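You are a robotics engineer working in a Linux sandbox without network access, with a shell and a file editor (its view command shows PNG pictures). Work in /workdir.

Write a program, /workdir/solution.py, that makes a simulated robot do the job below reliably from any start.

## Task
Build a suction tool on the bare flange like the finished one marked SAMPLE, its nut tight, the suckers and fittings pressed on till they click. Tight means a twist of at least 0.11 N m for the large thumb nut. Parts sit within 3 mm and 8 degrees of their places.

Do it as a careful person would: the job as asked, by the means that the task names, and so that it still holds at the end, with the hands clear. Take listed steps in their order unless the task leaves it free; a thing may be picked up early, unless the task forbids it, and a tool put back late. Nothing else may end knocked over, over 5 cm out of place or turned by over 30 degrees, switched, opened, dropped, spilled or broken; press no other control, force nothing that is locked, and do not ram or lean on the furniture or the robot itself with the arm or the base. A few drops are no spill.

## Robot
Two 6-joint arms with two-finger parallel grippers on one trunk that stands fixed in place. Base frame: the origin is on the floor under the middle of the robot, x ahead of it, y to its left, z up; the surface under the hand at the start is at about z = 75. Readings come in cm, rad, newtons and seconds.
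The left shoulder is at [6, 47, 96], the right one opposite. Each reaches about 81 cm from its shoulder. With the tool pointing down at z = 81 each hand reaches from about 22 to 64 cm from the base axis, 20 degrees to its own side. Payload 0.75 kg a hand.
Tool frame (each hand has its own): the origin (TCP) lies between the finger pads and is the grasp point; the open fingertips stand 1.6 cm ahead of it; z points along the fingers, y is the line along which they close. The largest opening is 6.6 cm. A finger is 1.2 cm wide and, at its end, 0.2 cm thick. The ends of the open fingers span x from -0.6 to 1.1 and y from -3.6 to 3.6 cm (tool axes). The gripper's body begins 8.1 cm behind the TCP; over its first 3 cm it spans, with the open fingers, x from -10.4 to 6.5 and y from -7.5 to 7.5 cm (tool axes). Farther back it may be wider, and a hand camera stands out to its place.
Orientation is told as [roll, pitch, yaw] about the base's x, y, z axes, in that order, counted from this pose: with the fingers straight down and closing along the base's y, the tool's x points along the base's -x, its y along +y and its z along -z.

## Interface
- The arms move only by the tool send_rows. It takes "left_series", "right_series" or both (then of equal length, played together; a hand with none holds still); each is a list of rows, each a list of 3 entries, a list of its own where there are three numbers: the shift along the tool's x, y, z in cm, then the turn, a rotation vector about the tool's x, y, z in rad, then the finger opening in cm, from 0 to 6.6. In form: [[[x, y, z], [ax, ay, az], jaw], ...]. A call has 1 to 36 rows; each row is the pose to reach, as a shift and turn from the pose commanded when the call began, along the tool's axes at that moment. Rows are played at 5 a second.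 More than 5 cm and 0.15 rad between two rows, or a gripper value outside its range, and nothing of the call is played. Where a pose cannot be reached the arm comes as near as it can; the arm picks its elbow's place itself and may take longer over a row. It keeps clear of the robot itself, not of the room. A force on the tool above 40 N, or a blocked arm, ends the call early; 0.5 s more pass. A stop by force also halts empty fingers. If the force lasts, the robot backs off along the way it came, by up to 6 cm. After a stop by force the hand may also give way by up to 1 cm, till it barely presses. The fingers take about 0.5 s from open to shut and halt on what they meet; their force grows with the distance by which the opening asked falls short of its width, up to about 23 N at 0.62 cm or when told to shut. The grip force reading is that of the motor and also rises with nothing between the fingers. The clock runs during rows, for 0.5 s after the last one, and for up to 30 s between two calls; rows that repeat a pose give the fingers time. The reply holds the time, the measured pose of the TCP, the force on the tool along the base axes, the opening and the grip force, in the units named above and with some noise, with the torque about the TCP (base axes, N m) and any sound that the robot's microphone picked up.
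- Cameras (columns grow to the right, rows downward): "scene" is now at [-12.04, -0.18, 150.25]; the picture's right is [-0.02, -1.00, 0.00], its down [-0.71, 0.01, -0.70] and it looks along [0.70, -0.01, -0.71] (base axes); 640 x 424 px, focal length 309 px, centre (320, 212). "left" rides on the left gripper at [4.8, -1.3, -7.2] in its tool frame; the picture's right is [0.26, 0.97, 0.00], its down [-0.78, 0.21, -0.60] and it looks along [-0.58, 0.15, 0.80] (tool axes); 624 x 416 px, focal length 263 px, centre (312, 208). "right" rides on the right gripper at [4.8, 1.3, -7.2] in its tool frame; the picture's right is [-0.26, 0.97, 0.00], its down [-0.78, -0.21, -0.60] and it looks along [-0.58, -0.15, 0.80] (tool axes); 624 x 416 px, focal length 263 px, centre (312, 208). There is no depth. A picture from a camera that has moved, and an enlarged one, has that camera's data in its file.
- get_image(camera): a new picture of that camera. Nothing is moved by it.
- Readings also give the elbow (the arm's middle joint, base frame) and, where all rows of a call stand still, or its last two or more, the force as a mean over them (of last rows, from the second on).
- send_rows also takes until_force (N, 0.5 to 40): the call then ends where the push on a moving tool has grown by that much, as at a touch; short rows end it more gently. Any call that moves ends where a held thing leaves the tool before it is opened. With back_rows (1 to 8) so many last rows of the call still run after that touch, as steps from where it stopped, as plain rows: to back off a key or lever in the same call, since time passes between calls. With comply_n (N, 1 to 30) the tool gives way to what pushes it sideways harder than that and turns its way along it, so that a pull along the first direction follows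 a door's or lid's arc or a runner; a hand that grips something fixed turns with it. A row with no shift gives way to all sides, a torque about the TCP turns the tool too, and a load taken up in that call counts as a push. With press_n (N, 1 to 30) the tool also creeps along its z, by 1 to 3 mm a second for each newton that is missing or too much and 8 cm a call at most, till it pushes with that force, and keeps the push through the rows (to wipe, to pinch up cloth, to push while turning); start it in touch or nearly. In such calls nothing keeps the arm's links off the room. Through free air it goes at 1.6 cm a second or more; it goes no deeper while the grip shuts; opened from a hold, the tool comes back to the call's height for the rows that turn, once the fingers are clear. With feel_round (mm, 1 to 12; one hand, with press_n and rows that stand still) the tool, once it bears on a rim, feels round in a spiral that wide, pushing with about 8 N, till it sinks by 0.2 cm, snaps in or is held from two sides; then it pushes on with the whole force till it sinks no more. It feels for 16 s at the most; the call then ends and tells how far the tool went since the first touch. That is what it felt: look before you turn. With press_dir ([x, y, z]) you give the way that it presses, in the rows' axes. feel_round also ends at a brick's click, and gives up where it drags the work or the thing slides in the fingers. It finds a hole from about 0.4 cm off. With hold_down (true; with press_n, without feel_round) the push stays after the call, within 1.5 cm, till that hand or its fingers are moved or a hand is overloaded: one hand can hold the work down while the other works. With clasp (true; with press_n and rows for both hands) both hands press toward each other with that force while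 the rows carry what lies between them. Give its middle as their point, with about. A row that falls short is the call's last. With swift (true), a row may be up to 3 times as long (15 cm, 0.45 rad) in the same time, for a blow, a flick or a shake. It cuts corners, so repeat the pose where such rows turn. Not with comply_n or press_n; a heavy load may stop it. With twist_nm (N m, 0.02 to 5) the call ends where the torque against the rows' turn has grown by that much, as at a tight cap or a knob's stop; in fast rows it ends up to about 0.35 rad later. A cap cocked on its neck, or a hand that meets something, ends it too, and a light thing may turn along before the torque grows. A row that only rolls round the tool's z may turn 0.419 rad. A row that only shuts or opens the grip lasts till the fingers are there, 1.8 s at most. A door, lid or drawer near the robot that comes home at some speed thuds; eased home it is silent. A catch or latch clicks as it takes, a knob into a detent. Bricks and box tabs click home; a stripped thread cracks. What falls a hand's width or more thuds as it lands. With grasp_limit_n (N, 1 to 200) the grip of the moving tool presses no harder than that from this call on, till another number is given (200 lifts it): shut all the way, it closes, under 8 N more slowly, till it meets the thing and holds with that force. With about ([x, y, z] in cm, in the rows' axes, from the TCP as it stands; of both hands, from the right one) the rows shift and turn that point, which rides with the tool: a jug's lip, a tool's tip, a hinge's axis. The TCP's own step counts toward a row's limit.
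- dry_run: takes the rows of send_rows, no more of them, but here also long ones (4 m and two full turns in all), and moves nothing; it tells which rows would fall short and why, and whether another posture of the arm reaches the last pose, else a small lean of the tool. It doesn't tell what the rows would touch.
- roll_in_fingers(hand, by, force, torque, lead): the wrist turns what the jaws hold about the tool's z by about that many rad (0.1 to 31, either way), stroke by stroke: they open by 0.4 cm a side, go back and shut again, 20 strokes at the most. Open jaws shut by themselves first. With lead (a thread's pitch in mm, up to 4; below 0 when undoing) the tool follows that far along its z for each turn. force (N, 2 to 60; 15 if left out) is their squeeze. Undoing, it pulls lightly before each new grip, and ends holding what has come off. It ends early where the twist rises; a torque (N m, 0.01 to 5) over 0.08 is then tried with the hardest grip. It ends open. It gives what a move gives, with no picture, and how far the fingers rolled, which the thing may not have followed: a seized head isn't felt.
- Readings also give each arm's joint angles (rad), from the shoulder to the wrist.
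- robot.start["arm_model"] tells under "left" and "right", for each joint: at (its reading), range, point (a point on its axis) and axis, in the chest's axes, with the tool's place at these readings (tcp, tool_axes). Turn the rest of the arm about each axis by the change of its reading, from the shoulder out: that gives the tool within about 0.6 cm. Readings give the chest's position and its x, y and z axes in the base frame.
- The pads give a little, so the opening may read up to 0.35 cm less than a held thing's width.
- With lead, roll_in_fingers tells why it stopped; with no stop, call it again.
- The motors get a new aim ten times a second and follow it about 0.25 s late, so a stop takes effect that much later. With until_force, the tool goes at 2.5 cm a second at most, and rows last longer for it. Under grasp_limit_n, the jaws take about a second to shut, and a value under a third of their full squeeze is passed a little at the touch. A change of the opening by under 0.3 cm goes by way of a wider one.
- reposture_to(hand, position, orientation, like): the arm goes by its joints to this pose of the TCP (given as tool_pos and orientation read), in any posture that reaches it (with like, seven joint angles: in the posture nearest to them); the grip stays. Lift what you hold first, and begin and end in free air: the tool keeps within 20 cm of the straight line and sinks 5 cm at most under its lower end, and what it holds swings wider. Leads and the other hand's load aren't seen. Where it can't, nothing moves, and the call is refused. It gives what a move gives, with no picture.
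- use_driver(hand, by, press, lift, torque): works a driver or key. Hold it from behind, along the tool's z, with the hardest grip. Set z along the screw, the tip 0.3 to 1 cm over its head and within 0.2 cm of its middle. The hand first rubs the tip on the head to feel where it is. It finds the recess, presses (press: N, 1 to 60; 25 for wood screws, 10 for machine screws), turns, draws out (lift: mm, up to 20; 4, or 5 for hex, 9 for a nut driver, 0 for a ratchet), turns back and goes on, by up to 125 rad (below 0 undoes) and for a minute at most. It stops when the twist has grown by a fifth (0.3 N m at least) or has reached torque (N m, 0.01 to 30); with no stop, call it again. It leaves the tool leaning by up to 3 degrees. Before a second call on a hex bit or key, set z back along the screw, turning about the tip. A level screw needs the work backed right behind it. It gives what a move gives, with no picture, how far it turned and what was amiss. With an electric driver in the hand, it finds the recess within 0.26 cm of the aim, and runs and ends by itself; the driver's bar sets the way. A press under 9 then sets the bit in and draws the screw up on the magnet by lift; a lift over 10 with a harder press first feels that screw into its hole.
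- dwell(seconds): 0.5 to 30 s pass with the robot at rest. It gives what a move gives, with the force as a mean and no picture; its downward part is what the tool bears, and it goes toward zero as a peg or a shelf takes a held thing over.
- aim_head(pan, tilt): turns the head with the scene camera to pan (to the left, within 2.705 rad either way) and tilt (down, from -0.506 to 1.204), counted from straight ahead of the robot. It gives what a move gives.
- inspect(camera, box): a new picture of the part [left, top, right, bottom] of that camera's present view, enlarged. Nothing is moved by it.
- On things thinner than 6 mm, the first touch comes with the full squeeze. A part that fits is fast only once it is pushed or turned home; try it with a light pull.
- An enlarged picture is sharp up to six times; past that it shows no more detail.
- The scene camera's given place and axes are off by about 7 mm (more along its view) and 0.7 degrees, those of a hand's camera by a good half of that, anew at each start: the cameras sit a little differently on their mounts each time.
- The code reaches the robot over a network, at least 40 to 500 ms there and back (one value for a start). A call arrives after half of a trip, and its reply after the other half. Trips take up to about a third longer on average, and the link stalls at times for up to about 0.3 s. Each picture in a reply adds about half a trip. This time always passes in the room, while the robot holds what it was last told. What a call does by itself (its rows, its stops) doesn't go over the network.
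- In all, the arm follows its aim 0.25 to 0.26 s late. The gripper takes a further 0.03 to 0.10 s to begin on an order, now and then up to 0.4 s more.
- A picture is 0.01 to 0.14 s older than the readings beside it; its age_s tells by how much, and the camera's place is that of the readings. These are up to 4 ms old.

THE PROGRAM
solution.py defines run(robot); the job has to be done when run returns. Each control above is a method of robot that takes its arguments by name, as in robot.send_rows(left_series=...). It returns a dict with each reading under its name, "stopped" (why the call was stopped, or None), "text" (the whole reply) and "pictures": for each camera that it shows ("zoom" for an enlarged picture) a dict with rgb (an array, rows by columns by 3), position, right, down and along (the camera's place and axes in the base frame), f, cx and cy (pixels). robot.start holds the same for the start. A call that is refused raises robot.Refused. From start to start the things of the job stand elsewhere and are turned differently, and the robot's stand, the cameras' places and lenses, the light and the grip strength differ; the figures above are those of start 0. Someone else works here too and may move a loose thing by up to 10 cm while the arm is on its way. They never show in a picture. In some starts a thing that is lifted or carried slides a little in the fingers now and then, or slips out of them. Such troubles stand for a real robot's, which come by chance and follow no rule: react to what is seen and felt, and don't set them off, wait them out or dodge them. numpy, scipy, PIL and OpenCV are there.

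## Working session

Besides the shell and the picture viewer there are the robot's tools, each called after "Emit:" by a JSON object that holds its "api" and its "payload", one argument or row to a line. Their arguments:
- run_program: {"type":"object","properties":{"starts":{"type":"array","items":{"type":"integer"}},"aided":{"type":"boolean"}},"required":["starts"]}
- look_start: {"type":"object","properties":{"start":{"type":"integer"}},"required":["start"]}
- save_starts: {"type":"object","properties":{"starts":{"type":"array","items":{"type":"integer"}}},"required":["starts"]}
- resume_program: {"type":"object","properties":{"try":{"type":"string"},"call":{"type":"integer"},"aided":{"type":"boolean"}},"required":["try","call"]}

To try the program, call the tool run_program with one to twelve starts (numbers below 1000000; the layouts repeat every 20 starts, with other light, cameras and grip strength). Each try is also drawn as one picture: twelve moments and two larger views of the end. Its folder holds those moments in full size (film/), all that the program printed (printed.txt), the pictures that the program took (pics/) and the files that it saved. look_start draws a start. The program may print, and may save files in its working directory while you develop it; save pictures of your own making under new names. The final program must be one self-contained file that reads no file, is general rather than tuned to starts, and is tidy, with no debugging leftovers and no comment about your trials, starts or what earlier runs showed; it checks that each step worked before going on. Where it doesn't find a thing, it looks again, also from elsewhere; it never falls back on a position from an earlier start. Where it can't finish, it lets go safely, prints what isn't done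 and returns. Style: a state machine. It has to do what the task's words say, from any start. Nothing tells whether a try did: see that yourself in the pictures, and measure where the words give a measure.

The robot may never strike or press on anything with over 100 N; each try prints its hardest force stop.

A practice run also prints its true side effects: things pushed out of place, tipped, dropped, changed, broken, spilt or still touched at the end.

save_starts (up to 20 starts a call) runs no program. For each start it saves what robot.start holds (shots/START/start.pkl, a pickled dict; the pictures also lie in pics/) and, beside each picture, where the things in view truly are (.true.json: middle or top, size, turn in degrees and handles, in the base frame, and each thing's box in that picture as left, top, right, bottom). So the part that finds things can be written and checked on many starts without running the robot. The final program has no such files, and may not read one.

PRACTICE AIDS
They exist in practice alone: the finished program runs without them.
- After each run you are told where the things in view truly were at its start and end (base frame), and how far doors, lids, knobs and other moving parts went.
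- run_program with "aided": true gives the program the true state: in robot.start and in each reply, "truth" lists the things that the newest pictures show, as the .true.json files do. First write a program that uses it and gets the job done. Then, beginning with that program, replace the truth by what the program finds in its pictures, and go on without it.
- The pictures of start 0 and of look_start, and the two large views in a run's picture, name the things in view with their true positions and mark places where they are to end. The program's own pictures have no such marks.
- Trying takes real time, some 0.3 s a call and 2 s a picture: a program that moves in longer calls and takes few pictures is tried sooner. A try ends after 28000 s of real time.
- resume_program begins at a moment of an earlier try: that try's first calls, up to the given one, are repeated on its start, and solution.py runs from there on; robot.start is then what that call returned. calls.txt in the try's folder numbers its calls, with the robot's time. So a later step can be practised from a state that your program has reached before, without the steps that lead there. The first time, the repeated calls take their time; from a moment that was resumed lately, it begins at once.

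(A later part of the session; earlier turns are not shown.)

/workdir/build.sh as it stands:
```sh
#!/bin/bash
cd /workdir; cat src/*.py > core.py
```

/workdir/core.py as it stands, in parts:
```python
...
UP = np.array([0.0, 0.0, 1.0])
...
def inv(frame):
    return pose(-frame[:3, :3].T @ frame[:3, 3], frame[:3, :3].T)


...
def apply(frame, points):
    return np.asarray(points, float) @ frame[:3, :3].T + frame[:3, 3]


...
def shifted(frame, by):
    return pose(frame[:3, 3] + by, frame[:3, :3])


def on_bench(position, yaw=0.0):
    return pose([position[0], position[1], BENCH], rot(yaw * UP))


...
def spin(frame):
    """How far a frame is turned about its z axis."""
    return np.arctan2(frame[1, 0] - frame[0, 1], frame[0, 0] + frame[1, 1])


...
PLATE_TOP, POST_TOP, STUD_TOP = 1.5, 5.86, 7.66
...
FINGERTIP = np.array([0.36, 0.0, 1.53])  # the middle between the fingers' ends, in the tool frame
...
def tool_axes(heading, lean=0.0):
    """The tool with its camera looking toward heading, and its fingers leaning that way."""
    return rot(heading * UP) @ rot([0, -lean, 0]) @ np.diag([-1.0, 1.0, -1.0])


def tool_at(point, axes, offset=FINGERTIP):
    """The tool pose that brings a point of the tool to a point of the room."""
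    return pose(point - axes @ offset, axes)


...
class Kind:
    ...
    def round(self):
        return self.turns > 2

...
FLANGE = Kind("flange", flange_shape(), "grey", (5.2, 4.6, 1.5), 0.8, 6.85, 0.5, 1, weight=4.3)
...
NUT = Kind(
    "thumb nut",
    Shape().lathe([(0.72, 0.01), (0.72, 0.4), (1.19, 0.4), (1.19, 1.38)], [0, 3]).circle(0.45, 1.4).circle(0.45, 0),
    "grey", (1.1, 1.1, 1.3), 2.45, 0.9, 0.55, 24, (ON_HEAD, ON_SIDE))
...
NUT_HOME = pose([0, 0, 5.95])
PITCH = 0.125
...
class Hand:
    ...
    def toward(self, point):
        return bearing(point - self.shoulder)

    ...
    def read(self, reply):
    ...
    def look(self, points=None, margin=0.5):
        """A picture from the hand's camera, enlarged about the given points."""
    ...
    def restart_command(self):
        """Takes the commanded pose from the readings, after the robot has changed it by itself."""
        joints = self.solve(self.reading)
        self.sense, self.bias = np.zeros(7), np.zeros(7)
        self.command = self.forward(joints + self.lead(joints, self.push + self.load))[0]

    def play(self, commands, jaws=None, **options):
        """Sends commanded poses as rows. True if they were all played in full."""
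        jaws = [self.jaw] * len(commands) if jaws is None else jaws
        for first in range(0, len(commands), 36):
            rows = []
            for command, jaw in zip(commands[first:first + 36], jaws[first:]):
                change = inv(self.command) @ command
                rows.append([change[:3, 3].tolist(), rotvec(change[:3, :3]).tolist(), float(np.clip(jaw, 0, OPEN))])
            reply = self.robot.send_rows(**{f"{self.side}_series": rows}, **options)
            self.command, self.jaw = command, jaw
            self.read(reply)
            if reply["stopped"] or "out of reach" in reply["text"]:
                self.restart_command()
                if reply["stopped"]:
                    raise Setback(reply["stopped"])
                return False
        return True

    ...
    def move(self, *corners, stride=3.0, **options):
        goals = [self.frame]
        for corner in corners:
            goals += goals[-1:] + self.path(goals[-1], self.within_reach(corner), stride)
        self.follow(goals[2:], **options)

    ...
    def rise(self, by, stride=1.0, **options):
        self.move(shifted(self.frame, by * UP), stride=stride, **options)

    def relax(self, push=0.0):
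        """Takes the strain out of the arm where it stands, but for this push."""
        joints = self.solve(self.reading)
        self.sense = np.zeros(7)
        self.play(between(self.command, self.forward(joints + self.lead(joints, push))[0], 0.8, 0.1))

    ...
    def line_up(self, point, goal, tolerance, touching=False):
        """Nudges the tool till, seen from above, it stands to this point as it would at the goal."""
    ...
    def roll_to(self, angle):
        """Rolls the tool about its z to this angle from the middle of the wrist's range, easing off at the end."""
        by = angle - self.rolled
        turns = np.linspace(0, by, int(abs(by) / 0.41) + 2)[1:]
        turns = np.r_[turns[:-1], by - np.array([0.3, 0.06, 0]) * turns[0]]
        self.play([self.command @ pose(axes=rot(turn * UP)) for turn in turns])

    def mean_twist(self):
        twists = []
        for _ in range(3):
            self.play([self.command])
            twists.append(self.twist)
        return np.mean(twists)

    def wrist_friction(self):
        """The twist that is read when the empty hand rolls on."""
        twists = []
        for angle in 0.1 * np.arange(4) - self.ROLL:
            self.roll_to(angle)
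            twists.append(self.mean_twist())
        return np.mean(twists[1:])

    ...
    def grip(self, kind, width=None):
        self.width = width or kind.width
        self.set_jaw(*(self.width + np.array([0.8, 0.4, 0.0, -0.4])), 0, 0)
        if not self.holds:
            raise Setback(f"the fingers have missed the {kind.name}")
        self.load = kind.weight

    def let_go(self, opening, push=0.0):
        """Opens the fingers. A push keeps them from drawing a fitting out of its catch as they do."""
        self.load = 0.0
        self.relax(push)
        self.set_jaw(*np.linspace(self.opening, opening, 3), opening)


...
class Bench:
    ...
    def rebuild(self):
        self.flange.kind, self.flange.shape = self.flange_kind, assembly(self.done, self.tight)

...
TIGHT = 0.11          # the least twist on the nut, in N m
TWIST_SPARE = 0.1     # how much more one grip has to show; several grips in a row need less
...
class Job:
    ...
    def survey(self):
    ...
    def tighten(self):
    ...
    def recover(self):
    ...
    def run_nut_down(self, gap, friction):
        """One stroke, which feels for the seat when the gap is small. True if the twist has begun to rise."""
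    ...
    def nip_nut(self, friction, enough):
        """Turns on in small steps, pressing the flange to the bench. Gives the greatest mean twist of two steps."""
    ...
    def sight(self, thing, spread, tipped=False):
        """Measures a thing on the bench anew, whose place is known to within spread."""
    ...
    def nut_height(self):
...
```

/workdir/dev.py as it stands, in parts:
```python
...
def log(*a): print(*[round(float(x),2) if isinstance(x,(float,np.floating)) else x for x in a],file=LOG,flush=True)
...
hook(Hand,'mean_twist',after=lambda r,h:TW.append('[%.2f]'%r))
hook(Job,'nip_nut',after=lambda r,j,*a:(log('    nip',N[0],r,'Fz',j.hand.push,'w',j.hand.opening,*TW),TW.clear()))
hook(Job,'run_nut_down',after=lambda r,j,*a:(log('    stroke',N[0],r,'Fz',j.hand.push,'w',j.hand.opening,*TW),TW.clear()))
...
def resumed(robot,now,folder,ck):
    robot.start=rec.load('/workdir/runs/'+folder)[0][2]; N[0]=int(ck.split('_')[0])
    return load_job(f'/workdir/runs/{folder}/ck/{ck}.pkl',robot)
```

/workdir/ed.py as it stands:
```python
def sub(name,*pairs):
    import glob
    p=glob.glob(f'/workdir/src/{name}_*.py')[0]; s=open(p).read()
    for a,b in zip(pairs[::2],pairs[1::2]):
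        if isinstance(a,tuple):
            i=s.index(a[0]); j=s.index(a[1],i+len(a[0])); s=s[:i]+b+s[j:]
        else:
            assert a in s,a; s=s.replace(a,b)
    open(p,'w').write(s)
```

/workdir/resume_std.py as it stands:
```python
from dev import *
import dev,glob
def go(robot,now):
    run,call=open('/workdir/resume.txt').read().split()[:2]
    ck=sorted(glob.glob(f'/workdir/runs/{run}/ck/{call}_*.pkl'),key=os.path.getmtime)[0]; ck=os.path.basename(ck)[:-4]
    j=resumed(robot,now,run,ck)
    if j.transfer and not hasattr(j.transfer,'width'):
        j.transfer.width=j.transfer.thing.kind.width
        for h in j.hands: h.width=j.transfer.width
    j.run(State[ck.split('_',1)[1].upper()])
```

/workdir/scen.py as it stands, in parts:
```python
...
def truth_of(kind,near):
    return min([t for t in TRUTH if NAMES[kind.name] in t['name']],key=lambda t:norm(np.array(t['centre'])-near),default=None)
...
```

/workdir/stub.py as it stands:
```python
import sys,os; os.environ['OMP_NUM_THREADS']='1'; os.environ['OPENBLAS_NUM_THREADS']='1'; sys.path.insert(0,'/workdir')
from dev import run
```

Emit:
{"api": "run_program", "payload": {
  "starts": [224],
  "aided": true
}}

```text
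start 224: the program ran to its end; ended at 1131 s after 690 calls; force stops 0; side effects: none; picture: runs/049_start224/film.png
truly, at the start (base frame, cm): bare tool flange middle [41.3, 5.1, 78.9], turned 36.0 degrees; red collar middle [33.9, 17.7, 76.2], turned -5.0 degrees; black cross arm middle [29.4, 33.1, 76.6], turned 138.0 degrees; white cross arm middle [25.8, -15.2, 76.1], turned -97.0 degrees; large thumb nut middle [22.9, 0.6, 75.7], turned 164.0 degrees; black hose fitting middle [23.0, 20.9, 76.2], turned -40.0 degrees; brass silencer middle [22.4, -5.7, 76.3], turned 114.0 degrees; blue sucker middle [45.4, 18.5, 76.1], turned 166.0 degrees; blue sucker middle [27.7, 21.7, 76.1], turned 84.0 degrees; blue sucker middle [21.8, 6.2, 76.1], turned 24.0 degrees; blue sucker middle [33.2, -5.3, 76.1], turned 161.0 degrees; lid middle [78.0, 37.0, 96.0], turned -90.0 degrees; small wooden holder middle [39.5, -7.0, 75.5], turned -90.0 degrees; plastic cup middle [73.0, 28.0, 80.0], turned -90.0 degrees; water bottle middle [78.0, 37.0, 85.6], turned -90.0 degrees; short test block middle [50.0, -15.0, 78.7], turned -93.0 degrees
truly, at the end (base frame, cm): bare tool flange middle [32.0, 7.8, 78.9], turned 19.0 degrees; red collar middle [32.0, 7.8, 77.8], turned -28.0 degrees; black cross arm middle [32.0, 7.8, 80.6], turned 18.0 degrees; white cross arm middle [32.0, 7.8, 81.1], turned -72.0 degrees; large thumb nut middle [32.0, 7.8, 81.7], turned 80.0 degrees; black hose fitting middle [29.6, 3.8, 77.1], turned 25.0 degrees; brass silencer middle [36.4, 6.1, 77.1], turned -78.0 degrees; blue sucker middle [30.4, 13.1, 82.5], turned 87.0 degrees; blue sucker middle [26.7, 6.1, 82.5], turned 125.0 degrees; blue sucker middle [37.4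, 9.5, 82.5], turned 54.0 degrees; blue sucker middle [33.7, 2.4, 82.5], turned -155.0 degrees; usb stick middle [46.4, -46.7, 75.4], turned -20.0 degrees; speed dial middle [59.2, -35.3, 80.4], turned to 70.0 degrees (shut 0.0, open 70.0); probe button middle [59.1, -31.0, 79.8], slid to -0.0 (shut 0.0, open 0.3); down button middle [58.7, -27.7, 79.8], slid to -0.0 (shut 0.0, open 0.3); cycle button middle [62.0, -30.7, 79.8], slid to -0.0 (shut 0.0, open 0.3)
truly, parts that move: power switch turns from 0 (shut) to 20 (open) degrees: 20 at the start, 20 to 20 on the way, 20 at the end; speed dial turns from 0 (shut) to 70 (open) degrees: 70 at the start, 70 to 70 on the way, 70 at the end; probe button slides from 0 (shut) to 3 (open) mm: -0 at the start, -0 to -0 on the way, -0 at the end; down button slides from 0 (shut) to 3 (open) mm: -0 at the start, -0 to -0 on the way, -0 at the end; cycle button slides from 0 (shut) to 3 (open) mm: -0 at the start, -0 to -0 on the way, -0 at the end; parts scale tare button slides from 0 (shut) to 2 (open) mm: -0 at the start, -0 to -0 on the way, -0 at the end
```

```bash
cd /workdir && cp sol_048.py solution.py; sed -n '/== TIGHTEN/,$p' runs/049_start224/dev.txt | grep -v "sight\|onflange" | sed 's/TRUE //g; s/tilt0 //g' | cut -c1-190 | head -64
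```

```text
== TIGHTEN call 250 t 456.0 real 495 
  nut 272 0.72/92 6.7 thu [31.8, 5.7] z81.8 yaw98.0 fla [31.8, 5.7] z75.0 yaw38.0
    lined 273 [-0.05 -0.06  0.03]
    stroke 276 False Fz 4.9 w 2.4 [0.09] [0.04] [0.05] [0.04] 2.8:0.12
  nut 281 0.70/92 6.59 thu [31.9, 5.9] z81.7 yaw135.0 fla [31.9, 5.9] z75.0 yaw35.0
    lined 282 [-0.02 -0.09  0.04]
    stroke 285 False Fz 4.8 w 2.4 2.8:0.11
  nut 290 0.68/92 6.49 thu [31.8, 6.1] z81.6 yaw172.0 fla [31.8, 6.1] z75.0 yaw34.0
    lined 294 [ 0.04 -0.02 -0.1 ]
    stroke 297 False Fz 3.2 w 2.35 2.8:0.12
  nut 302 0.71/92 6.37 thu [32.1, 6.5] z81.5 yaw-147.0 fla [32.1, 6.5] z75.0 yaw29.0
    lined 305 [-0.01 -0.05 -0.  ]
    stroke 308 False Fz 5.6 w 2.35 2.8:0.08
  nut 313 0.69/92 6.27 thu [32.0, 6.8] z81.3 yaw-111.0 fla [32.0, 6.8] z75.0 yaw26.0
    lined 314 [ 0.01 -0.09  0.19]
    stroke 317 False Fz 1.2 w 2.4 2.8:0.14
  nut 322 0.63/88 6.15 thu [32.0, 7.1] z81.2 yaw-74.0 fla [32.0, 7.1] z75.0 yaw24.0
    lined 325 [-0.01  0.05 -0.09]
    stroke 352 False Fz 5.6 w 2.4 -2.5:0.15 [0.09] -2.1:0.06 -1.8:0.13 -1.4:0.15 [0.14] -1.1:0.09 -0.7:0.11 -0.4:0.16 [0.07] -0.1:0.11 0.3:0.07 0.6:0.09 1.0:0.13 1.3:0.12 1.7:0.13 2.1:0.05 2
  nut 357 0.63/66 6.04 thu [32.0, 7.3] z81.1 yaw-34.0 fla [32.0, 7.3] z75.0 yaw22.0
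    lined 359 [-0.06 -0.01  0.14]
    stroke 376 True Fz 3.9 w 2.35 -2.5:0.03 -2.2:0.10 -1.8:0.13 -1.4:0.09 -1.1:0.07 -0.8:0.07 -0.4:0.05 -0.1:0.11 0.3:0.08 0.6:0.10 1.0:0.09 1.3:0.28 [0.17]
    nip 397 0.15 Fz 5.1 w 2.4 1.4:0.24 [0.20] 1.5:0.23 [0.18] 1.6:0.28 [0.19] 1.7:0.16 [0.15] 1.8:0.17 [0.09]
  nut 402 0.53/66 5.99 thu [31.9, 7.7] z81.0 yaw81.0 fla [31.9, 7.7] z75.0 yaw20.0
    lined 403 [ 0.03 -0.1   0.14]
    nip 425 0.14 Fz 4.8 w 2.4 -2.8:0.10 [-0.00] -2.7:0.18 [0.14] -2.6:0.28 [0.22] -2.5:0.18 [0.15] -2.4:0.20 [0.16]
  nut 430 0.69/66 5.98 thu [31.9, 7.7] z81.0 yaw80.0 fla [31.9, 7.7] z75.0 yaw20.0
    lined 431 [ 0.03 -0.02 -0.05]
    nip 453 0.13 Fz 7.0 w 2.4 -2.8:0.10 [0.02] -2.7:0.20 [0.16] -2.6:0.24 [0.18] -2.5:0.18 [0.18] -2.4:0.21 [0.13]
  nut 458 0.72/66 5.98 thu [32.0, 7.7] z81.0 yaw80.0 fla [32.0, 7.7] z75.0 yaw20.0
    lined 459 [ 0.09  0.03 -0.1 ]
    nip 481 0.13 Fz 4.7 w 2.4 -2.8:0.09 [0.04] -2.7:0.19 [0.13] -2.6:0.22 [0.19] -2.5:0.18 [0.15] -2.4:0.21 [0.16]
  nut 486 0.71/66 5.98 thu [32.0, 7.8] z81.0 yaw80.0 fla [32.0, 7.8] z75.0 yaw19.0
    lined 487 [0.06 0.06 0.01]
    nip 509 0.14 Fz 4.9 w 2.4 -2.8:0.06 [0.01] -2.7:0.14 [0.13] -2.6:0.20 [0.18] -2.5:0.20 [0.19] -2.4:0.21 [0.14]
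  nut 514 0.70/66 5.96 thu [32.0, 7.8] z81.0 yaw80.0 fla [32.0, 7.8] z75.0 yaw19.0
    lined 515 [ 0.02  0.09 -0.05]
    nip 533 0.15 Fz 6.2 w 2.4 -2.8:0.07 [0.03] -2.7:0.20 [0.14] -2.6:0.30 [0.19] -2.5:0.24 [0.19]
== PICK call 537 t 876.0 real 1141 left sucker cost 3.1 lean 0 head -112 [23.64  5.96 75.  ] -> [39.11  9.5  81.33] first sucker on the black arm
    lined 545 [-0.05  0.11  0.06]
   held 0.81/111 [0.33 0.04 0.7 ] [ 0.  -1.4] w2.24 Fz -3.1
== SEAT call 548 t 900.1 real 1168 left sucker cost -0.1 lean 2 head -96 [23.55  5.92 76.79] -> [39.11  9.5  81.33] first sucker on the black arm
  seat 551 held 0.79/110 [0.35 0.04 0.67] [-0.5 -1.4] w2.24 | fl 0.68/386 0.61/114 err [-0.22 -0.08  3.23] [0.6 0.8 0.1] Fz -0.4 suc [37.4, 9.9] z84.6 yaw56.0 fla [32.0, 7.8] z75.0 yaw19.0
  seat 554 held 0.80/110 [0.36 0.04 0.65] [-0.6 -1.5] w2.24 | fl 0.73/309 0.69/69 err [-0.13 -0.18  1.29] [0.5 0.2 0.2] Fz 3.1 suc [37.3, 9.9] z82.7 yaw57.0 fla [32.0, 7.8] z75.0 yaw19.0
    lined 555 [ 0.01 -0.03  0.4 ]
  seat 559 held 0.78/110 [0.36 0.03 0.64] [-0.3 -1.4] w2.24 | fl 0.67/307 0.63/63 err [0.01 0.02 0.52] [ 0.4 -0.1 -1.7] Fz 3.6 suc [37.3, 9.8] z81.9 tilt1 yaw56.0 fla [32.0, 7.8] z75.0 yaw19
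== PRESS call 559 t 914.2 real 1198 
    lined 561 [-0.02 -0.09 -0.04]
  seat 564 held 0.80/110 [0.36 0.03 0.64] [-0.3 -1.5] w2.24 | fl 0.65/304 0.68/59 err [0.02 0.05 0.35] [0.7 0.1 0.1] Fz 6.5 suc [37.4, 9.8] z81.7 tilt2 yaw58.0 fla [32.0, 7.8] z75.0 yaw19.0
    lined 564 [ 0.   -0.06  0.  ]
      !! 565 {'heard': 'snap'}
  seat 568 held 0.80/110 [0.36 0.03 0.64] [-0.  -1.4] w2.24 | fl 0.64/298 0.71/50 err [ 0.03  0.05 -0.17] [ 0.2  0.5 -0.4] Fz 2.3 suc [37.3, 9.9] z81.2 tilt2 yaw58.0 fla [32.0, 7.8] z75.0 ya
  release 568 [ 0.03  0.05 -0.17] [ 0.2  0.5 -0.4] Fz 2.3
== PICK call 571 t 932.2 real 1230 right sucker cost -0.1 lean 8 head 4 [35.13 -5.39 75.  ] -> [36.    2.55 81.58] second sucker on the white arm
    lined 578 [ 0.03 -0.04  0.11]
   held 0.80/125 [ 0.24 -0.03  0.62] [-7.3 -0.2] w2.32 Fz -4.3
== SEAT call 581 t 954.5 real 1249 right sucker cost -0.2 lean 5 head 37 [34.9  -5.43 76.29] -> [36.    2.55 81.58] second sucker on the white arm
  seat 584 held 0.73/127 [ 0.23 -0.04  0.64] [-7.5  0.2] w2.32 | fl 0.59/551 0.70/150 err [-0.02 -0.34  3.61] [2.  0.7 3.5] Fz 0.1 suc [34.2, 2.5] z85.1 tilt2 yaw-160.0 fla [32.0, 7.8] z75.0
  seat 587 held 0.79/125 [ 0.24 -0.03  0.62] [-7.3 -0. ] w2.32 | fl 0.59/486 0.66/67 err [0.1  0.25 0.98] [ 0.1 -0.2  0.1] Fz -1.3 suc [33.7, 2.5] z82.4 tilt1 yaw-163.0 fla [32.0, 7.8] z75.0
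    lined 589 [0.04 0.08 0.22]
    wiggle 591 0.2 [0.18 0.26 0.62] Fz 4.9
  seat 594 held 0.72/108 [ 0.08 -0.05  0.28] [-3.7  0.6] w2.05 | fl 0.62/436 0.64/48 err [ 0.07 -0.04  0.53] [-3.1  1.  -1.3] Fz 1.1 suc [34.0, 2.5] z81.9 tilt4 yaw-153.0 fla [32.0, 7.8] z75
== PRESS call 594 t 974.8 real 1286 
    lined 595 [0.04 0.04 0.01]
```

View /workdir/v/a.png

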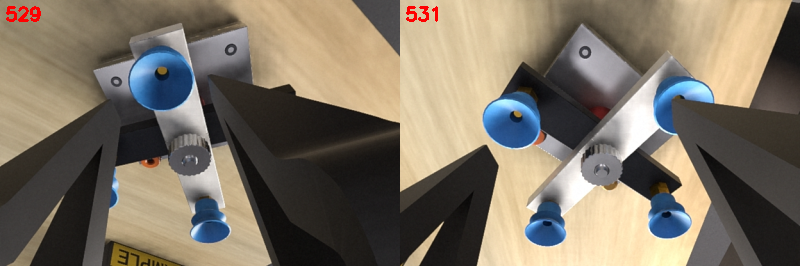

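```bash
cd /workdir && sed -n 518,553p runs/048_start224/calls.txt | tr '\n' ';' | sed 's/send_rows/R/g;s/inspect/I/g; s/ s / /g'; cat > solution.py <<'E'
import numpy as np
def run(robot):
    s=robot.start
    side='left' if s['left_tool_pos'][2]<95 else 'right'
    out=open('exp.txt','w')
    def p(*a): print(*a,file=out,flush=True)
    p(side,{k:v for k,v in s.items() if k.startswith(side)})
    def row(dz=0,t=0):
        return robot.send_rows(**{side+'_series':[[[0,0,dz*f],[0,0,t*f],0] for f in ((.7,.94,1) if dz or t else (1,))]})
    def state(tag):
        rs=[row() for _ in range(3)]
        tr=robot.get_image(camera=side)['truth']
        p(tag,'tw %.2f'%np.mean([r[side+'_wrist_torque'][2] for r in rs]),np.mean([r[side+'_force'] for r in rs],0).round(0),rs[0][side+'_tool_pos'][2],rs[0][side+'_joint angles'][6],[(t['centre'],t['tilt'],t['yaw']) for t in tr if 'flange' in t['name']],[t['yaw'] for t in tr if 'nut' in t['name']])
    state('0')
    for dz in (0,.5,.5,.5):
        if dz: row(dz); state('push')
        for k in range(5):
            row(0,.09); state(' turn')
E
```

```text
518 867.5 R;519 867.9 I;520 869.0 I;521 870.8 R;522 873.2 R;523 874.5 R;524 876.0 R;525 877.1 R;526 878.2 R;527 879.3 R;528 880.4 R;529 882.0 R;530 883.1 R;531 884.3 R;532 885.3 R;533 886.9 R;534 888.0 R;535 889.1 R;536 890.2 R;537 891.7 R;538 892.9 R;539 894.0 R;540 895.1 R;541 896.6 R;542 897.7 R;543 898.8 R;544 899.9 R;545 901.4 R;546 902.5 R;547 903.7 R;548 904.8 R;549 906.1 R;550 908.2 R;551 910.0 R;552 910.3 I;553 911.3 I;
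```

Emit:
{"api": "resume_program", "payload": {
  "try": "048_start224",
  "call": 528,
  "aided": true
}}

```text
start 224: the program ran to its end; ended at 1010 s after 119 calls; force stops 0; side effects: st upper is still touched; st nut is still touched; picture: runs/050_start224/film.png
truly, at the start (base frame, cm): bare tool flange middle [41.3, 5.1, 78.9], turned 36.0 degrees; red collar middle [33.9, 17.7, 76.2], turned -5.0 degrees; black cross arm middle [29.4, 33.1, 76.6], turned 138.0 degrees; white cross arm middle [25.8, -15.2, 76.1], turned -97.0 degrees; large thumb nut middle [22.9, 0.6, 75.7], turned 164.0 degrees; black hose fitting middle [23.0, 20.9, 76.2], turned -40.0 degrees; brass silencer middle [22.4, -5.7, 76.3], turned 114.0 degrees; blue sucker middle [45.4, 18.5, 76.1], turned 166.0 degrees; blue sucker middle [27.7, 21.7, 76.1], turned 84.0 degrees; blue sucker middle [21.8, 6.2, 76.1], turned 24.0 degrees; blue sucker middle [33.2, -5.3, 76.1], turned 161.0 degrees; lid middle [78.0, 37.0, 96.0], turned -90.0 degrees; small wooden holder middle [39.5, -7.0, 75.5], turned -90.0 degrees; plastic cup middle [73.0, 28.0, 80.0], turned -90.0 degrees; water bottle middle [78.0, 37.0, 85.6], turned -90.0 degrees; short test block middle [50.0, -15.0, 78.7], turned -93.0 degrees
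truly, at the end (base frame, cm): bare tool flange middle [31.9, 8.1, 78.9], turned -52.0 degrees; red collar middle [31.9, 8.2, 77.8], turned -85.0 degrees; black cross arm middle [31.9, 8.1, 80.6], turned 128.0 degrees; white cross arm middle [31.9, 8.1, 81.1], turned -144.0 degrees; large thumb nut middle [31.9, 8.1, 81.7], turned -142.0 degrees; black hose fitting middle [27.3, 9.1, 77.1], turned -46.0 degrees; brass silencer middle [31.8, 3.5, 77.1], turned -146.0 degrees; blue sucker middle [27.7, 21.7, 76.1], turned 84.0 degrees; blue sucker middle [21.8, 6.2, 76.1], turned 24.0 degrees; blue sucker middle [33.2, -5.3, 76.1], turned 161.0 degrees; small wooden holder middle [39.5, -7.0, 75.5], turned -90.0 degrees; short test block middle [50.0, -15.0, 78.7], turned -93.0 degrees; middle test block middle [58.0, -13.5, 79.5], turned -88.0 degrees; usb stick middle [46.4, -46.7, 75.4], turned -20.0 degrees; parts scale tare button middle [69.4, 4.5, 76.9], slid to -0.0 (shut 0.0, open 0.2); speed dial middle [59.2, -35.3, 80.4], turned to 70.0 degrees (shut 0.0, open 70.0)
truly, parts that move: power switch turns from 0 (shut) to 20 (open) degrees: 20 at the start, 20 to 20 on the way, 20 at the end; speed dial turns from 0 (shut) to 70 (open) degrees: 70 at the start, 70 to 70 on the way, 70 at the end; probe button slides from 0 (shut) to 3 (open) mm: -0 at the start, -0 to -0 on the way, -0 at the end; down button slides from 0 (shut) to 3 (open) mm: -0 at the start, -0 to -0 on the way, -0 at the end; cycle button slides from 0 (shut) to 3 (open) mm: -0 at the start, -0 to -0 on the way, -0 at the end; parts scale tare button slides from 0 (shut) to 2 (open) mm: -0 at the start, -0 to -0 on the way, -0 at the end
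```

```bash
cd /workdir && cp solution.py exp4.py; cp sol_048.py solution.py; cat runs/050*/exp.txt
```

```text
left {'left_tool_pos': [31.59, 8.08, 83.64], 'left_orientation': [0.04, 0.059, 1.579], 'left_force': [-0.2, 0.8, 7.0], 'left_wrist_torque': [-0.15, -0.05, -0.09], 'left_gripper_width': 2.35, 'left_grasp_force': 19.7, 'left_joint angles': [0.96, 0.529, 0.0, 1.58, 0.079, 1.009, 2.498], 'left_elbow': [17.61, 30.4, 118.9], "left joints allow a turn about the tool's z of": [5.411, -0.524]}
0 tw -0.01 [-1.  0.  8.] 83.64 2.499 [([31.8, 8.1, 78.9], 0, -48.0)] [-138.0]
 turn tw 0.13 [ 1. -2.  9.] 83.59 2.416 [([31.8, 8.2, 78.9], 0, -48.0)] [-138.0]
 turn tw 0.08 [ 1. -1.  8.] 83.53 2.323 [([31.8, 8.2, 78.9], 0, -48.0)] [-138.0]
 turn tw 0.07 [ 2. -2.  7.] 83.48 2.234 [([31.8, 8.2, 78.9], 0, -48.0)] [-138.0]
 turn tw 0.07 [ 1. -1.  8.] 83.46 2.136 [([31.8, 8.2, 78.9], 0, -48.0)] [-138.0]
 turn tw 0.07 [ 3. -2.  7.] 83.43 2.053 [([31.8, 8.2, 78.9], 0, -48.0)] [-138.0]
push tw -0.02 [ 1.  0. 13.] 83.41 2.047 [([31.8, 8.2, 78.9], 0, -48.0)] [-138.0]
 turn tw 0.16 [-2.  3. 10.] 83.32 1.963 [([31.8, 8.2, 78.9], 0, -48.0)] [-138.0]
 turn tw 0.22 [-0.  1.  8.] 83.24 1.881 [([31.8, 8.2, 78.9], 0, -48.0)] [-139.0]
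 turn tw 0.15 [ 0. -0.  8.] 83.14 1.782 [([31.8, 8.2, 78.9], 0, -49.0)] [-139.0]
 turn tw 0.12 [ 1. -0.  6.] 83.1 1.688 [([31.7, 8.2, 78.9], 0, -49.0)] [-139.0]
 turn tw 0.06 [ 1. -0.  6.] 83.04 1.599 [([31.7, 8.3, 78.9], 0, -49.0)] [-139.0]
push tw -0.04 [-1.  2. 12.] 82.98 1.595 [([31.7, 8.3, 78.9], 0, -49.0)] [-139.0]
 turn tw 0.11 [-1.  3. 13.] 82.97 1.518 [([31.7, 8.3, 78.9], 0, -49.0)] [-139.0]
 turn tw 0.28 [-0.  1. 13.] 82.96 1.435 [([31.7, 8.3, 78.9], 0, -49.0)] [-139.0]
 turn tw 0.31 [ 0.  0. 13.] 82.96 1.34 [([31.7, 8.3, 78.9], 0, -49.0)] [-139.0]
 turn tw 0.30 [ 0. -0. 14.] 82.94 1.25 [([31.7, 8.3, 78.9], 0, -49.0)] [-139.0]
 turn tw 0.28 [-1.  1. 12.] 82.94 1.161 [([31.7, 8.3, 78.9], 0, -49.0)] [-140.0]
push tw 0.12 [ 0.  1. 19.] 82.93 1.159 [([31.7, 8.3, 78.9], 0, -50.0)] [-140.0]
 turn tw 0.20 [-1.  1. 20.] 82.95 1.061 [([31.7, 8.2, 78.9], 0, -50.0)] [-140.0]
 turn tw 0.22 [-5.  5. 19.] 82.95 0.976 [([31.7, 8.2, 78.9], 0, -50.0)] [-140.0]
 turn tw 0.32 [-2.  2. 20.] 82.95 0.892 [([31.8, 8.2, 78.9], 0, -50.0)] [-140.0]
 turn tw 0.45 [-5.  4. 18.] 82.95 0.799 [([31.8, 8.2, 78.9], 0, -51.0)] [-141.0]
 turn tw 0.33 [-2.  2. 19.] 82.94 0.71 [([31.9, 8.1, 78.9], 0, -52.0)] [-142.0]
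```

```bash
cd /workdir && cp resume.py resume_std.py; cat > resume.py <<'E'
from dev import *
import dev,scen
def setup(robot,now):
    j=resumed(robot,now,'049_start224','250_tighten')
    for h in j.hands: h.read(now); h.restart_command()
    h=j.hand=j.hands[0]; h.jaw=0; h.let_go(NUT.width+2); h.rise(1.5,push=0)
    fl=j.bench.flange; fl.frame=on_bench(apply(h.frame,FINGERTIP*[.45,0,1]),np.radians(-48)); j.sight(fl,.8)
    return j,h,fl
def go(robot,now):
    j,h,flange=setup(robot,now); hand=h
    def over_stud(height):
        axes = tool_axes(hand.toward(flange.position) + hand.ROLL)
        return tool_at(apply(flange.frame, height * UP), axes, FINGERTIP * [0.45, 0, 1])
    h.move(over_stud(STUD_TOP+3)); h.move(over_stud(STUD_TOP+1),stride=1)
    fr=h.wrist_friction(); log('EXP friction',fr)
    for push,dep in ((0,.55),(4,.55),(9,.55),(0,.3),(4,.3),(0,.8)):
        h.roll_to(-h.ROLL); j.sight(flange,.25); y0=scen.truth_of(FLANGE,0)['yaw']
        goal=over_stud(5.97+dep); h.move(shifted(goal,.6*UP),stride=.4); h.move(goal,stride=.4); h.line_up(apply(goal,FINGERTIP),goal,.12); h.grip(NUT); h.relax(push)
        rel=lambda:apply(inv(h.frame)@flange.frame,5.9*UP)-FINGERTIP*[0,0,1]
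        r0=rel(); T=[]; W=[]; F=[]
        for k in range(14):
            h.roll_to(h.rolled+.09); T.append(int(100*(h.mean_twist()-fr))); W.append(int(round(h.opening*100))%100); F.append(int(h.push))
        h.look(); log('EXP',push,dep,r0,rel(),'turned',scen.truth_of(FLANGE,0)['yaw']-y0); log('EXP  T',*T); log('EXP  W',*W); log('EXP  F',*F)
        h.let_go(NUT.width+2)
E
cp stub.py solution.py
```

```text
(no output)
```

Emit:
{"api": "resume_program", "payload": {
  "try": "048_start224",
  "call": 528,
  "aided": true
}}

```text
start 224: the program ran to its end; ended at 1240 s after 286 calls; force stops 0; side effects: none; picture: runs/051_start224/film.png
truly, at the start (base frame, cm): bare tool flange middle [41.3, 5.1, 78.9], turned 36.0 degrees; red collar middle [33.9, 17.7, 76.2], turned -5.0 degrees; black cross arm middle [29.4, 33.1, 76.6], turned 138.0 degrees; white cross arm middle [25.8, -15.2, 76.1], turned -97.0 degrees; large thumb nut middle [22.9, 0.6, 75.7], turned 164.0 degrees; black hose fitting middle [23.0, 20.9, 76.2], turned -40.0 degrees; brass silencer middle [22.4, -5.7, 76.3], turned 114.0 degrees; blue sucker middle [45.4, 18.5, 76.1], turned 166.0 degrees; blue sucker middle [27.7, 21.7, 76.1], turned 84.0 degrees; blue sucker middle [21.8, 6.2, 76.1], turned 24.0 degrees; blue sucker middle [33.2, -5.3, 76.1], turned 161.0 degrees; lid middle [78.0, 37.0, 96.0], turned -90.0 degrees; small wooden holder middle [39.5, -7.0, 75.5], turned -90.0 degrees; plastic cup middle [73.0, 28.0, 80.0], turned -90.0 degrees; water bottle middle [78.0, 37.0, 85.6], turned -90.0 degrees; short test block middle [50.0, -15.0, 78.7], turned -93.0 degrees
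truly, at the end (base frame, cm): bare tool flange middle [31.0, 8.8, 78.9], turned 171.0 degrees; red collar middle [31.0, 8.8, 77.8], turned 138.0 degrees; black cross arm middle [31.0, 8.8, 80.6], turned -7.0 degrees; white cross arm middle [31.0, 8.8, 81.1], turned 83.0 degrees; large thumb nut middle [31.0, 8.8, 81.7], turned 81.0 degrees; black hose fitting middle [35.1, 11.2, 77.1], turned 177.0 degrees; brass silencer middle [27.9, 12.3, 77.1], turned 76.0 degrees; blue sucker middle [45.4, 18.5, 76.1], turned 166.0 degrees; blue sucker middle [27.7, 21.7, 76.1], turned 84.0 degrees; blue sucker middle [21.8, 6.2, 76.1], turned 24.0 degrees; blue sucker middle [33.2, -5.3, 76.1], turned 161.0 degrees; small wooden holder middle [39.5, -7.0, 75.5], turned -90.0 degrees; short test block middle [50.0, -15.0, 78.7], turned -93.0 degrees; usb stick middle [46.4, -46.7, 75.4], turned -20.0 degrees; middle test block middle [58.0, -13.5, 79.5], turned -88.0 degrees; speed dial middle [59.2, -35.3, 80.4], turned to 70.0 degrees (shut 0.0, open 70.0)
truly, parts that move: speed dial turns from 0 (shut) to 70 (open) degrees: 70 at the start, 70 to 70 on the way, 70 at the end; probe button slides from 0 (shut) to 3 (open) mm: -0 at the start, -0 to -0 on the way, -0 at the end
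CRASH y0=scen.truth_of(FLANGE,0)['yaw']
                        ~~~~~~~^^^^^^^^^^^^
  File "/workdir/dev.py", line 53, in g
    r=f(*a,**k)
  File "/workdir/core.py", line 2092, in sight
    raise Setback(f"the {thing.kind.name} is not where it was seen")
core.Setback: the flange is not where it was seen
```

```bash
cd /workdir && cp sol_048.py solution.py; grep "EXP\|Error" runs/051*/dev.txt
```

```text
EXP friction 0.06
EXP 0 0.55 [ 0.19 -0.05  0.49] [-0.01 -0.15  0.53] turned -42.0
EXP  T 11 8 7 15 11 16 13 14 9 16 11 16 15 15
EXP  W 40 38 35 35 35 35 35 35 35 35 35 38 38 38
EXP  F -1 0 -2 -1 -2 -2 -2 -1 -2 -1 -1 -2 -2 0
EXP 4 0.55 [ 0.09 -0.01  0.33] [ 0.18 -0.08  0.29] turned -38.0
EXP  T 14 11 17 14 12 5 4 1 10 15 18 22 17 16
EXP  W 35 35 35 35 40 40 40 38 35 35 35 35 35 35
EXP  F 2 1 2 0 1 2 0 1 0 1 1 1 1 1
EXP 9 0.55 [ 0.18 -0.02  0.48] [ 0.27 -0.27  0.1 ] turned -4.0
EXP  T 1 11 17 2 5 3 4 14 19 15 8 1 -7 5
EXP  W 35 35 38 40 40 38 35 35 38 40 40 40 35 35
EXP  F 7 6 7 4 5 5 4 3 4 4 3 4 3 2
EXP 0 0.3 [0.24 0.01 0.24] [ 0.03 -0.14  0.3 ] turned 303.0
EXP  T 3 8 8 12 6 9 14 17 9 15 13 13 6 13
EXP  W 38 35 35 35 35 35 35 35 35 35 35 35 35 35
EXP  F -4 -2 -2 -1 0 -2 -1 -2 -2 -2 -2 -2 -2 -2
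```

```bash
cd /workdir && python - <<'E'
from ed import sub
sub('g', """        friction, twist, margin = hand.wrist_friction(), 0.0, TWIST_SPARE
        for _ in range(18):
            hand.roll_to(-hand.ROLL)
            self.sight(flange, 0.25)
            height = self.nut_height()
            goal = over_stud(height + 0.55)
""", """        friction = hand.wrist_friction()
        seated, twist, margin, push = False, 0.0, TWIST_SPARE, 9
        for _ in range(18):
            before = flange.frame
            hand.roll_to(-hand.ROLL)
            self.sight(flange, 0.25)
            if seated:
                turned_along = abs(spin(inv(before) @ flange.frame)) > 0.2
                push = np.clip(push + (1.5 if turned_along else -2.5), 2, 12)
            height = self.nut_height()
            gap, goal = height - NUT_HOME[2, 3], over_stud(height + 0.55)
""", "self.run_nut_down(height - NUT_HOME[2, 3], friction)", "self.run_nut_down(gap, friction)",
"self.nip_nut(friction, TIGHT + margin) if", "self.nip_nut(friction, TIGHT + margin, push) if",
"""            if twist > TIGHT:
                margin *= 0.75
            elif twist < TIGHT / 2:
                margin = TWIST_SPARE
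""", """            if twist > TIGHT and gap < PITCH:
                margin *= 0.75
""", "def nip_nut(self, friction, enough):", "def nip_nut(self, friction, enough, push):",
"hand.relax(push=9)", "hand.relax(push)",
"""    def tighten(self):
""", """    def tighten(self):
        \"\"\"Turns the nut grip by grip, pushing harder if the flange turns along and less if the fingers slip.\"\"\"
""")
E
./build.sh; awk 'length>127' core.py; python - <<'E'
s=open('/workdir/resume.py').read()
s=s[:s.index('def go')]+'''def go(robot,now):
    j,h,flange=setup(robot,now)
    for k in range(5):
        j.bench.tight=False; j.bench.rebuild(); j.tighten(); log('  nut DONE',tr('flange'))
'''
open('/workdir/resume.py','w').write(s)
E
sed -i "s/log('    nip',N\[0\],r,/log('    nip',N[0],r,a[1:],/" dev.py; cp stub.py solution.py
```

```text
(no output)
```

Emit:
{"api": "resume_program", "payload": {
  "try": "048_start224",
  "call": 528,
  "aided": true
}}

```text
start 224: the program ran to its end; ended at 1354 s after 369 calls; force stops 0; side effects: none; picture: runs/052_start224/film.png
truly, at the start (base frame, cm): bare tool flange middle [41.3, 5.1, 78.9], turned 36.0 degrees; red collar middle [33.9, 17.7, 76.2], turned -5.0 degrees; black cross arm middle [29.4, 33.1, 76.6], turned 138.0 degrees; white cross arm middle [25.8, -15.2, 76.1], turned -97.0 degrees; large thumb nut middle [22.9, 0.6, 75.7], turned 164.0 degrees; black hose fitting middle [23.0, 20.9, 76.2], turned -40.0 degrees; brass silencer middle [22.4, -5.7, 76.3], turned 114.0 degrees; blue sucker middle [45.4, 18.5, 76.1], turned 166.0 degrees; blue sucker middle [27.7, 21.7, 76.1], turned 84.0 degrees; blue sucker middle [21.8, 6.2, 76.1], turned 24.0 degrees; blue sucker middle [33.2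, -5.3, 76.1], turned 161.0 degrees; lid middle [78.0, 37.0, 96.0], turned -90.0 degrees; small wooden holder middle [39.5, -7.0, 75.5], turned -90.0 degrees; plastic cup middle [73.0, 28.0, 80.0], turned -90.0 degrees; water bottle middle [78.0, 37.0, 85.6], turned -90.0 degrees; short test block middle [50.0, -15.0, 78.7], turned -93.0 degrees
truly, at the end (base frame, cm): bare tool flange middle [31.3, 9.9, 78.9], turned -176.0 degrees; red collar middle [31.3, 9.9, 77.8], turned 151.0 degrees; black cross arm middle [31.3, 9.9, 80.6], turned 6.0 degrees; white cross arm middle [31.3, 9.9, 81.1], turned 96.0 degrees; large thumb nut middle [31.3, 9.9, 81.7], turned 94.0 degrees; black hose fitting middle [34.7, 13.1, 77.1], turned -171.0 degrees; brass silencer middle [27.5, 12.7, 77.1], turned 89.0 degrees; blue sucker middle [27.7, 21.7, 76.1], turned 84.0 degrees; blue sucker middle [21.8, 6.2, 76.1], turned 24.0 degrees; blue sucker middle [33.2, -5.3, 76.1], turned 161.0 degrees; small wooden holder middle [39.5, -7.0, 75.5], turned -90.0 degrees; short test block middle [50.0, -15.0, 78.7], turned -93.0 degrees; usb stick middle [46.4, -46.7, 75.4], turned -20.0 degrees; middle test block middle [58.0, -13.5, 79.5], turned -88.0 degrees; speed dial middle [59.2, -35.3, 80.4], turned to 70.0 degrees (shut 0.0, open 70.0); probe button middle [59.1, -31.0, 79.8], slid to -0.0 (shut 0.0, open 0.3)
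truly, parts that move: speed dial turns from 0 (shut) to 70 (open) degrees: 70 at the start, 70 to 70 on the way, 70 at the end; probe button slides from 0 (shut) to 3 (open) mm: -0 at the start, -0 to -0 on the way, -0 at the end
CRASH ne 1747, in tighten
    self.sight(flange, 0.25)
    ~~~~~~~~~~^^^^^^^^^^^^^^
  File "/workdir/dev.py", line 53, in g
    r=f(*a,**k)
  File "/workdir/core.py", line 2096, in sight
    raise Setback(f"the {thing.kind.name} is not where it was seen")
core.Setback: the flange is not where it was seen
```

```bash
cd /workdir && cp sol_048.py solution.py; grep "nip\|nut \|stroke\|Error" runs/052*/dev.txt | sed -E 's/TRUE //g; s/tilt0 //g; s/thu .*fla/fla/; s/np.float64//g; s/ -?[0-9.]+:-?[0-9.]+//g; s/([0-9]\.[0-9]{3})[0-9]+/\1/g; s/fla \[.*z75.0//' | cut -c1-110
```

```text
  nut 276 0.73/79 6.13  yaw-48.0
    stroke 289 True Fz 2.9 w 2.35 [0.09] [0.10] [0.08] [0.06] [0.15] [0.19]
    nip 310 0.08 (0.210, 9) Fz 5.9 w 2.35 [0.19] [0.12] [0.15] [0.03] [0.09]
  nut 315 0.72/66 6.02  yaw-66.0
    stroke 323 True Fz 4.7 w 2.35 [0.21]
    nip 344 0.1 (0.210, (10.5)) Fz 7.1 w 2.32 [0.19] [0.10] [0.12] [0.18] [0.17]
  nut 349 0.73/66 5.98  yaw-76.0
    stroke 356 True Fz 3.5 w 2.35 [0.23]
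    nip 377 0.08 (0.210, (8.0)) Fz 6.6 w 2.35 [0.14] [0.17] [0.10] [0.06] [0.09]
  nut 382 0.69/66 5.95  yaw-77.0
    stroke 394 True Fz 2.9 w 2.35 [0.17] [0.24]
    nip 415 0.11 (0.210, (5.5)) Fz 5.1 w 2.35 [0.21] [0.16] [0.11] [0.12] [0.11]
  nut 420 0.60/66 5.95  yaw-96.0
    stroke 428 True Fz 5.6 w 2.35 [0.18]
    nip 449 0.1 (0.210, (7.0)) Fz 3.0 w 2.35 [0.22] [0.13] [0.11] [0.09] [0.13]
  nut 454 0.64/66 5.95  yaw-108.0
    stroke 461 True Fz 3.3 w 2.35 [0.18]
    nip 482 0.16 (0.210, (4.5)) Fz 3.0 w 2.35 [0.27] [0.22] [0.13] [0.15] [-0.08]
  nut 487 0.64/66 5.95  yaw-110.0
    nip 510 0.11 (0.185, (2.0)) Fz 1.1 w 2.35 [0.17] [0.11] [0.06] [0.17] [0.21]
  nut 515 0.61/66 5.95  yaw-113.0
    stroke 523 True Fz 2.9 w 2.35 [0.24]
    nip 544 0.15 (0.185, (2.0)) Fz -0.9 w 2.32 [0.24] [0.22] [0.14] [0.17] [0.20]
  nut 549 0.66/66 5.98  yaw-128.0
    nip 572 0.09 (0.166, (3.5)) Fz 2.4 w 2.4 [0.10] [0.16] [0.19] [0.15] [0.12]
  nut 577 0.70/66 5.98  yaw-129.0
    stroke 594 True Fz 2.8 w 2.35 [0.17] [0.17] [0.23]
    nip 615 0.13 (0.166, (2.0)) Fz 0.1 w 2.4 [0.20] [0.22] [0.20] [0.13] [0.18]
    j.bench.tight=False; j.bench.rebuild(); j.tighten(); log('  nut DONE',tr('flange'))
```

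```bash
cd /workdir && python - <<'E'
from ed import sub
sub('g', "@ flange.frame)) > 0.2", "@ flange.frame)) > 0.35",
"push = np.clip(push + (1.5 if turned_along else -2.5), 2, 12)", "push = np.clip(push + (2 if turned_along else -2.5), 3, 12)",
"seated = twist > TIGHT or", "seated = twist > TIGHT / 2 or",
"margin *= 0.75", "margin /= 2",
"""        hand, twists, greatest = self.hand, [0.0], 0.0
""", """        hand = self.hand
        twists, greatest = [hand.mean_twist() - friction], 0.0
""", "while len(twists) < 6 and", "while len(twists) < 8 and")
sub('e', "0.1 * np.arange(4) - self.ROLL", "0.1 * np.arange(7) - self.ROLL")
E
./build.sh; sed -i 's/j.tighten(); log/T(j); log/' resume.py; cat >> resume.py <<'E'
def T(j):
    try: j.tighten()
    except Setback as e: log('  nut SETBACK',e); j.recover(); j.survey()
E
cp stub.py solution.py
```

```text
(no output)
```

Emit:
{"api": "resume_program", "payload": {
  "try": "048_start224",
  "call": 528,
  "aided": true
}}

```text
start 224: the program ran to its end; ended at 1980 s after 861 calls; force stops 0; side effects: none; picture: runs/053_start224/film.png
truly, at the start (base frame, cm): bare tool flange middle [41.3, 5.1, 78.9], turned 36.0 degrees; red collar middle [33.9, 17.7, 76.2], turned -5.0 degrees; black cross arm middle [29.4, 33.1, 76.6], turned 138.0 degrees; white cross arm middle [25.8, -15.2, 76.1], turned -97.0 degrees; large thumb nut middle [22.9, 0.6, 75.7], turned 164.0 degrees; black hose fitting middle [23.0, 20.9, 76.2], turned -40.0 degrees; brass silencer middle [22.4, -5.7, 76.3], turned 114.0 degrees; blue sucker middle [45.4, 18.5, 76.1], turned 166.0 degrees; blue sucker middle [27.7, 21.7, 76.1], turned 84.0 degrees; blue sucker middle [21.8, 6.2, 76.1], turned 24.0 degrees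; blue sucker middle [33.2, -5.3, 76.1], turned 161.0 degrees; lid middle [78.0, 37.0, 96.0], turned -90.0 degrees; small wooden holder middle [39.5, -7.0, 75.5], turned -90.0 degrees; plastic cup middle [73.0, 28.0, 80.0], turned -90.0 degrees; water bottle middle [78.0, 37.0, 85.6], turned -90.0 degrees; short test block middle [50.0, -15.0, 78.7], turned -93.0 degrees
truly, at the end (base frame, cm): bare tool flange middle [30.5, 9.8, 78.9], turned -143.0 degrees; red collar middle [30.5, 9.7, 77.8], turned -177.0 degrees; black cross arm middle [30.5, 9.8, 80.6], turned 39.0 degrees; white cross arm middle [30.5, 9.8, 81.1], turned 129.0 degrees; large thumb nut middle [30.5, 9.8, 81.7], turned 126.0 degrees; black hose fitting middle [31.6, 14.3, 77.1], turned -138.0 degrees; brass silencer middle [25.8, 10.0, 77.1], turned 122.0 degrees; blue sucker middle [27.7, 21.7, 76.1], turned 84.0 degrees; blue sucker middle [21.8, 6.2, 76.1], turned 24.0 degrees; blue sucker middle [33.2, -5.3, 76.1], turned 161.0 degrees; small wooden holder middle [39.5, -7.0, 75.5], turned -90.0 degrees; short test block middle [50.0, -15.0, 78.7], turned -93.0 degrees; usb stick middle [46.4, -46.7, 75.4], turned -20.0 degrees; middle test block middle [58.0, -13.5, 79.5], turned -88.0 degrees; speed dial middle [59.2, -35.3, 80.4], turned to 70.0 degrees (shut 0.0, open 70.0); probe button middle [59.1, -31.0, 79.8], slid to -0.0 (shut 0.0, open 0.3)
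truly, parts that move: speed dial turns from 0 (shut) to 70 (open) degrees: 70 at the start, 70 to 70 on the way, 70 at the end; probe button slides from 0 (shut) to 3 (open) mm: -0 at the start, -0 to -0 on the way, -0 at the end
```

```bash
cd /workdir && cp sol_048.py solution.py; cat > nuts.sh <<'E'
grep -h "nip\|nut DONE\|nut SET\|stroke.*True\|Error" "$@" | sed -E 's/TRUE //g; s/tilt0 //g; s/thu .*fla/fla/; s/np.float64//g; s/ -?[0-9.]+:-?[0-9.]+//g; s/([0-9]\.[0-9]{3})[0-9]+/\1/g; s/fla \[.*z75.0//; s/ Fz.* w [0-9.]+//; s/\[(-?)0\.([0-9]+)\]/\1\2/g' | cut -c1-110
E
bash nuts.sh runs/053*/dev.txt
```

```text
    stroke 297 True 08 10 06 03 06 06 07 22
    nip 329 0.13 (0.210, 9) 17 22 11 10 05 10 18 17
    nip 369 0.12 (0.210, (6.5)) -01 12 05 04 14 15 21 08
    nip 401 0.19 (0.16, (4.0)) -06 04 11 10 22 28
  nut DONE  yaw-52.0
    stroke 451 True 08 -03 08 05 05 08 04 11 20
    nip 483 0.14 (0.210, 9) 16 21 12 05 05 08 19 16
    nip 523 0.17 (0.210, (6.5)) -04 02 19 24 15 11 09 03
    nip 546 0.17 (0.16, (4.0)) -03 08 21 21
  nut DONE  yaw-71.0
    stroke 595 True 08 09 06 05 07 08 06 11 21
    nip 627 0.13 (0.210, 9) 18 22 10 06 10 07 15 24
    nip 666 0.11 (0.16, np.int64(11)) 00 03 17 19 09 07 05 04
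    nip 705 0.11 (0.135, (8.5)) -04 -02 13 19 16 10 09 06
    nip 744 0.11 (0.135, (6.0)) -00 06 18 18 16 15 08 07
    nip 768 0.13 (0.122, (3.5)) -03 03 18 23
  nut DONE  yaw-102.0
    stroke 818 True 09 08 08 05 06 09 05 15 21
    nip 850 0.13 (0.210, 9) 15 21 11 08 08 08 21 19
    nip 889 0.14 (0.16, np.int64(11)) -08 08 21 21 11 06 02 13
    nip 913 0.14 (0.135, (8.5)) -03 09 22 19
  nut DONE  yaw-129.0
    stroke 960 True 08 04 09 04 07 07 07 20
    nip 992 0.12 (0.210, 9) 17 18 20 14 12 17 19 08
    nip 1032 0.09 (0.210, (6.5)) -09 11 12 06 16 14 15 07
    nip 1072 0.16 (0.210, (4.0)) -03 17 12 06 16 20 26 07
    nip 1107 0.18 (0.16, (3.0)) -07 16 14 02 17 20 28
  nut DONE  yaw-143.0
```

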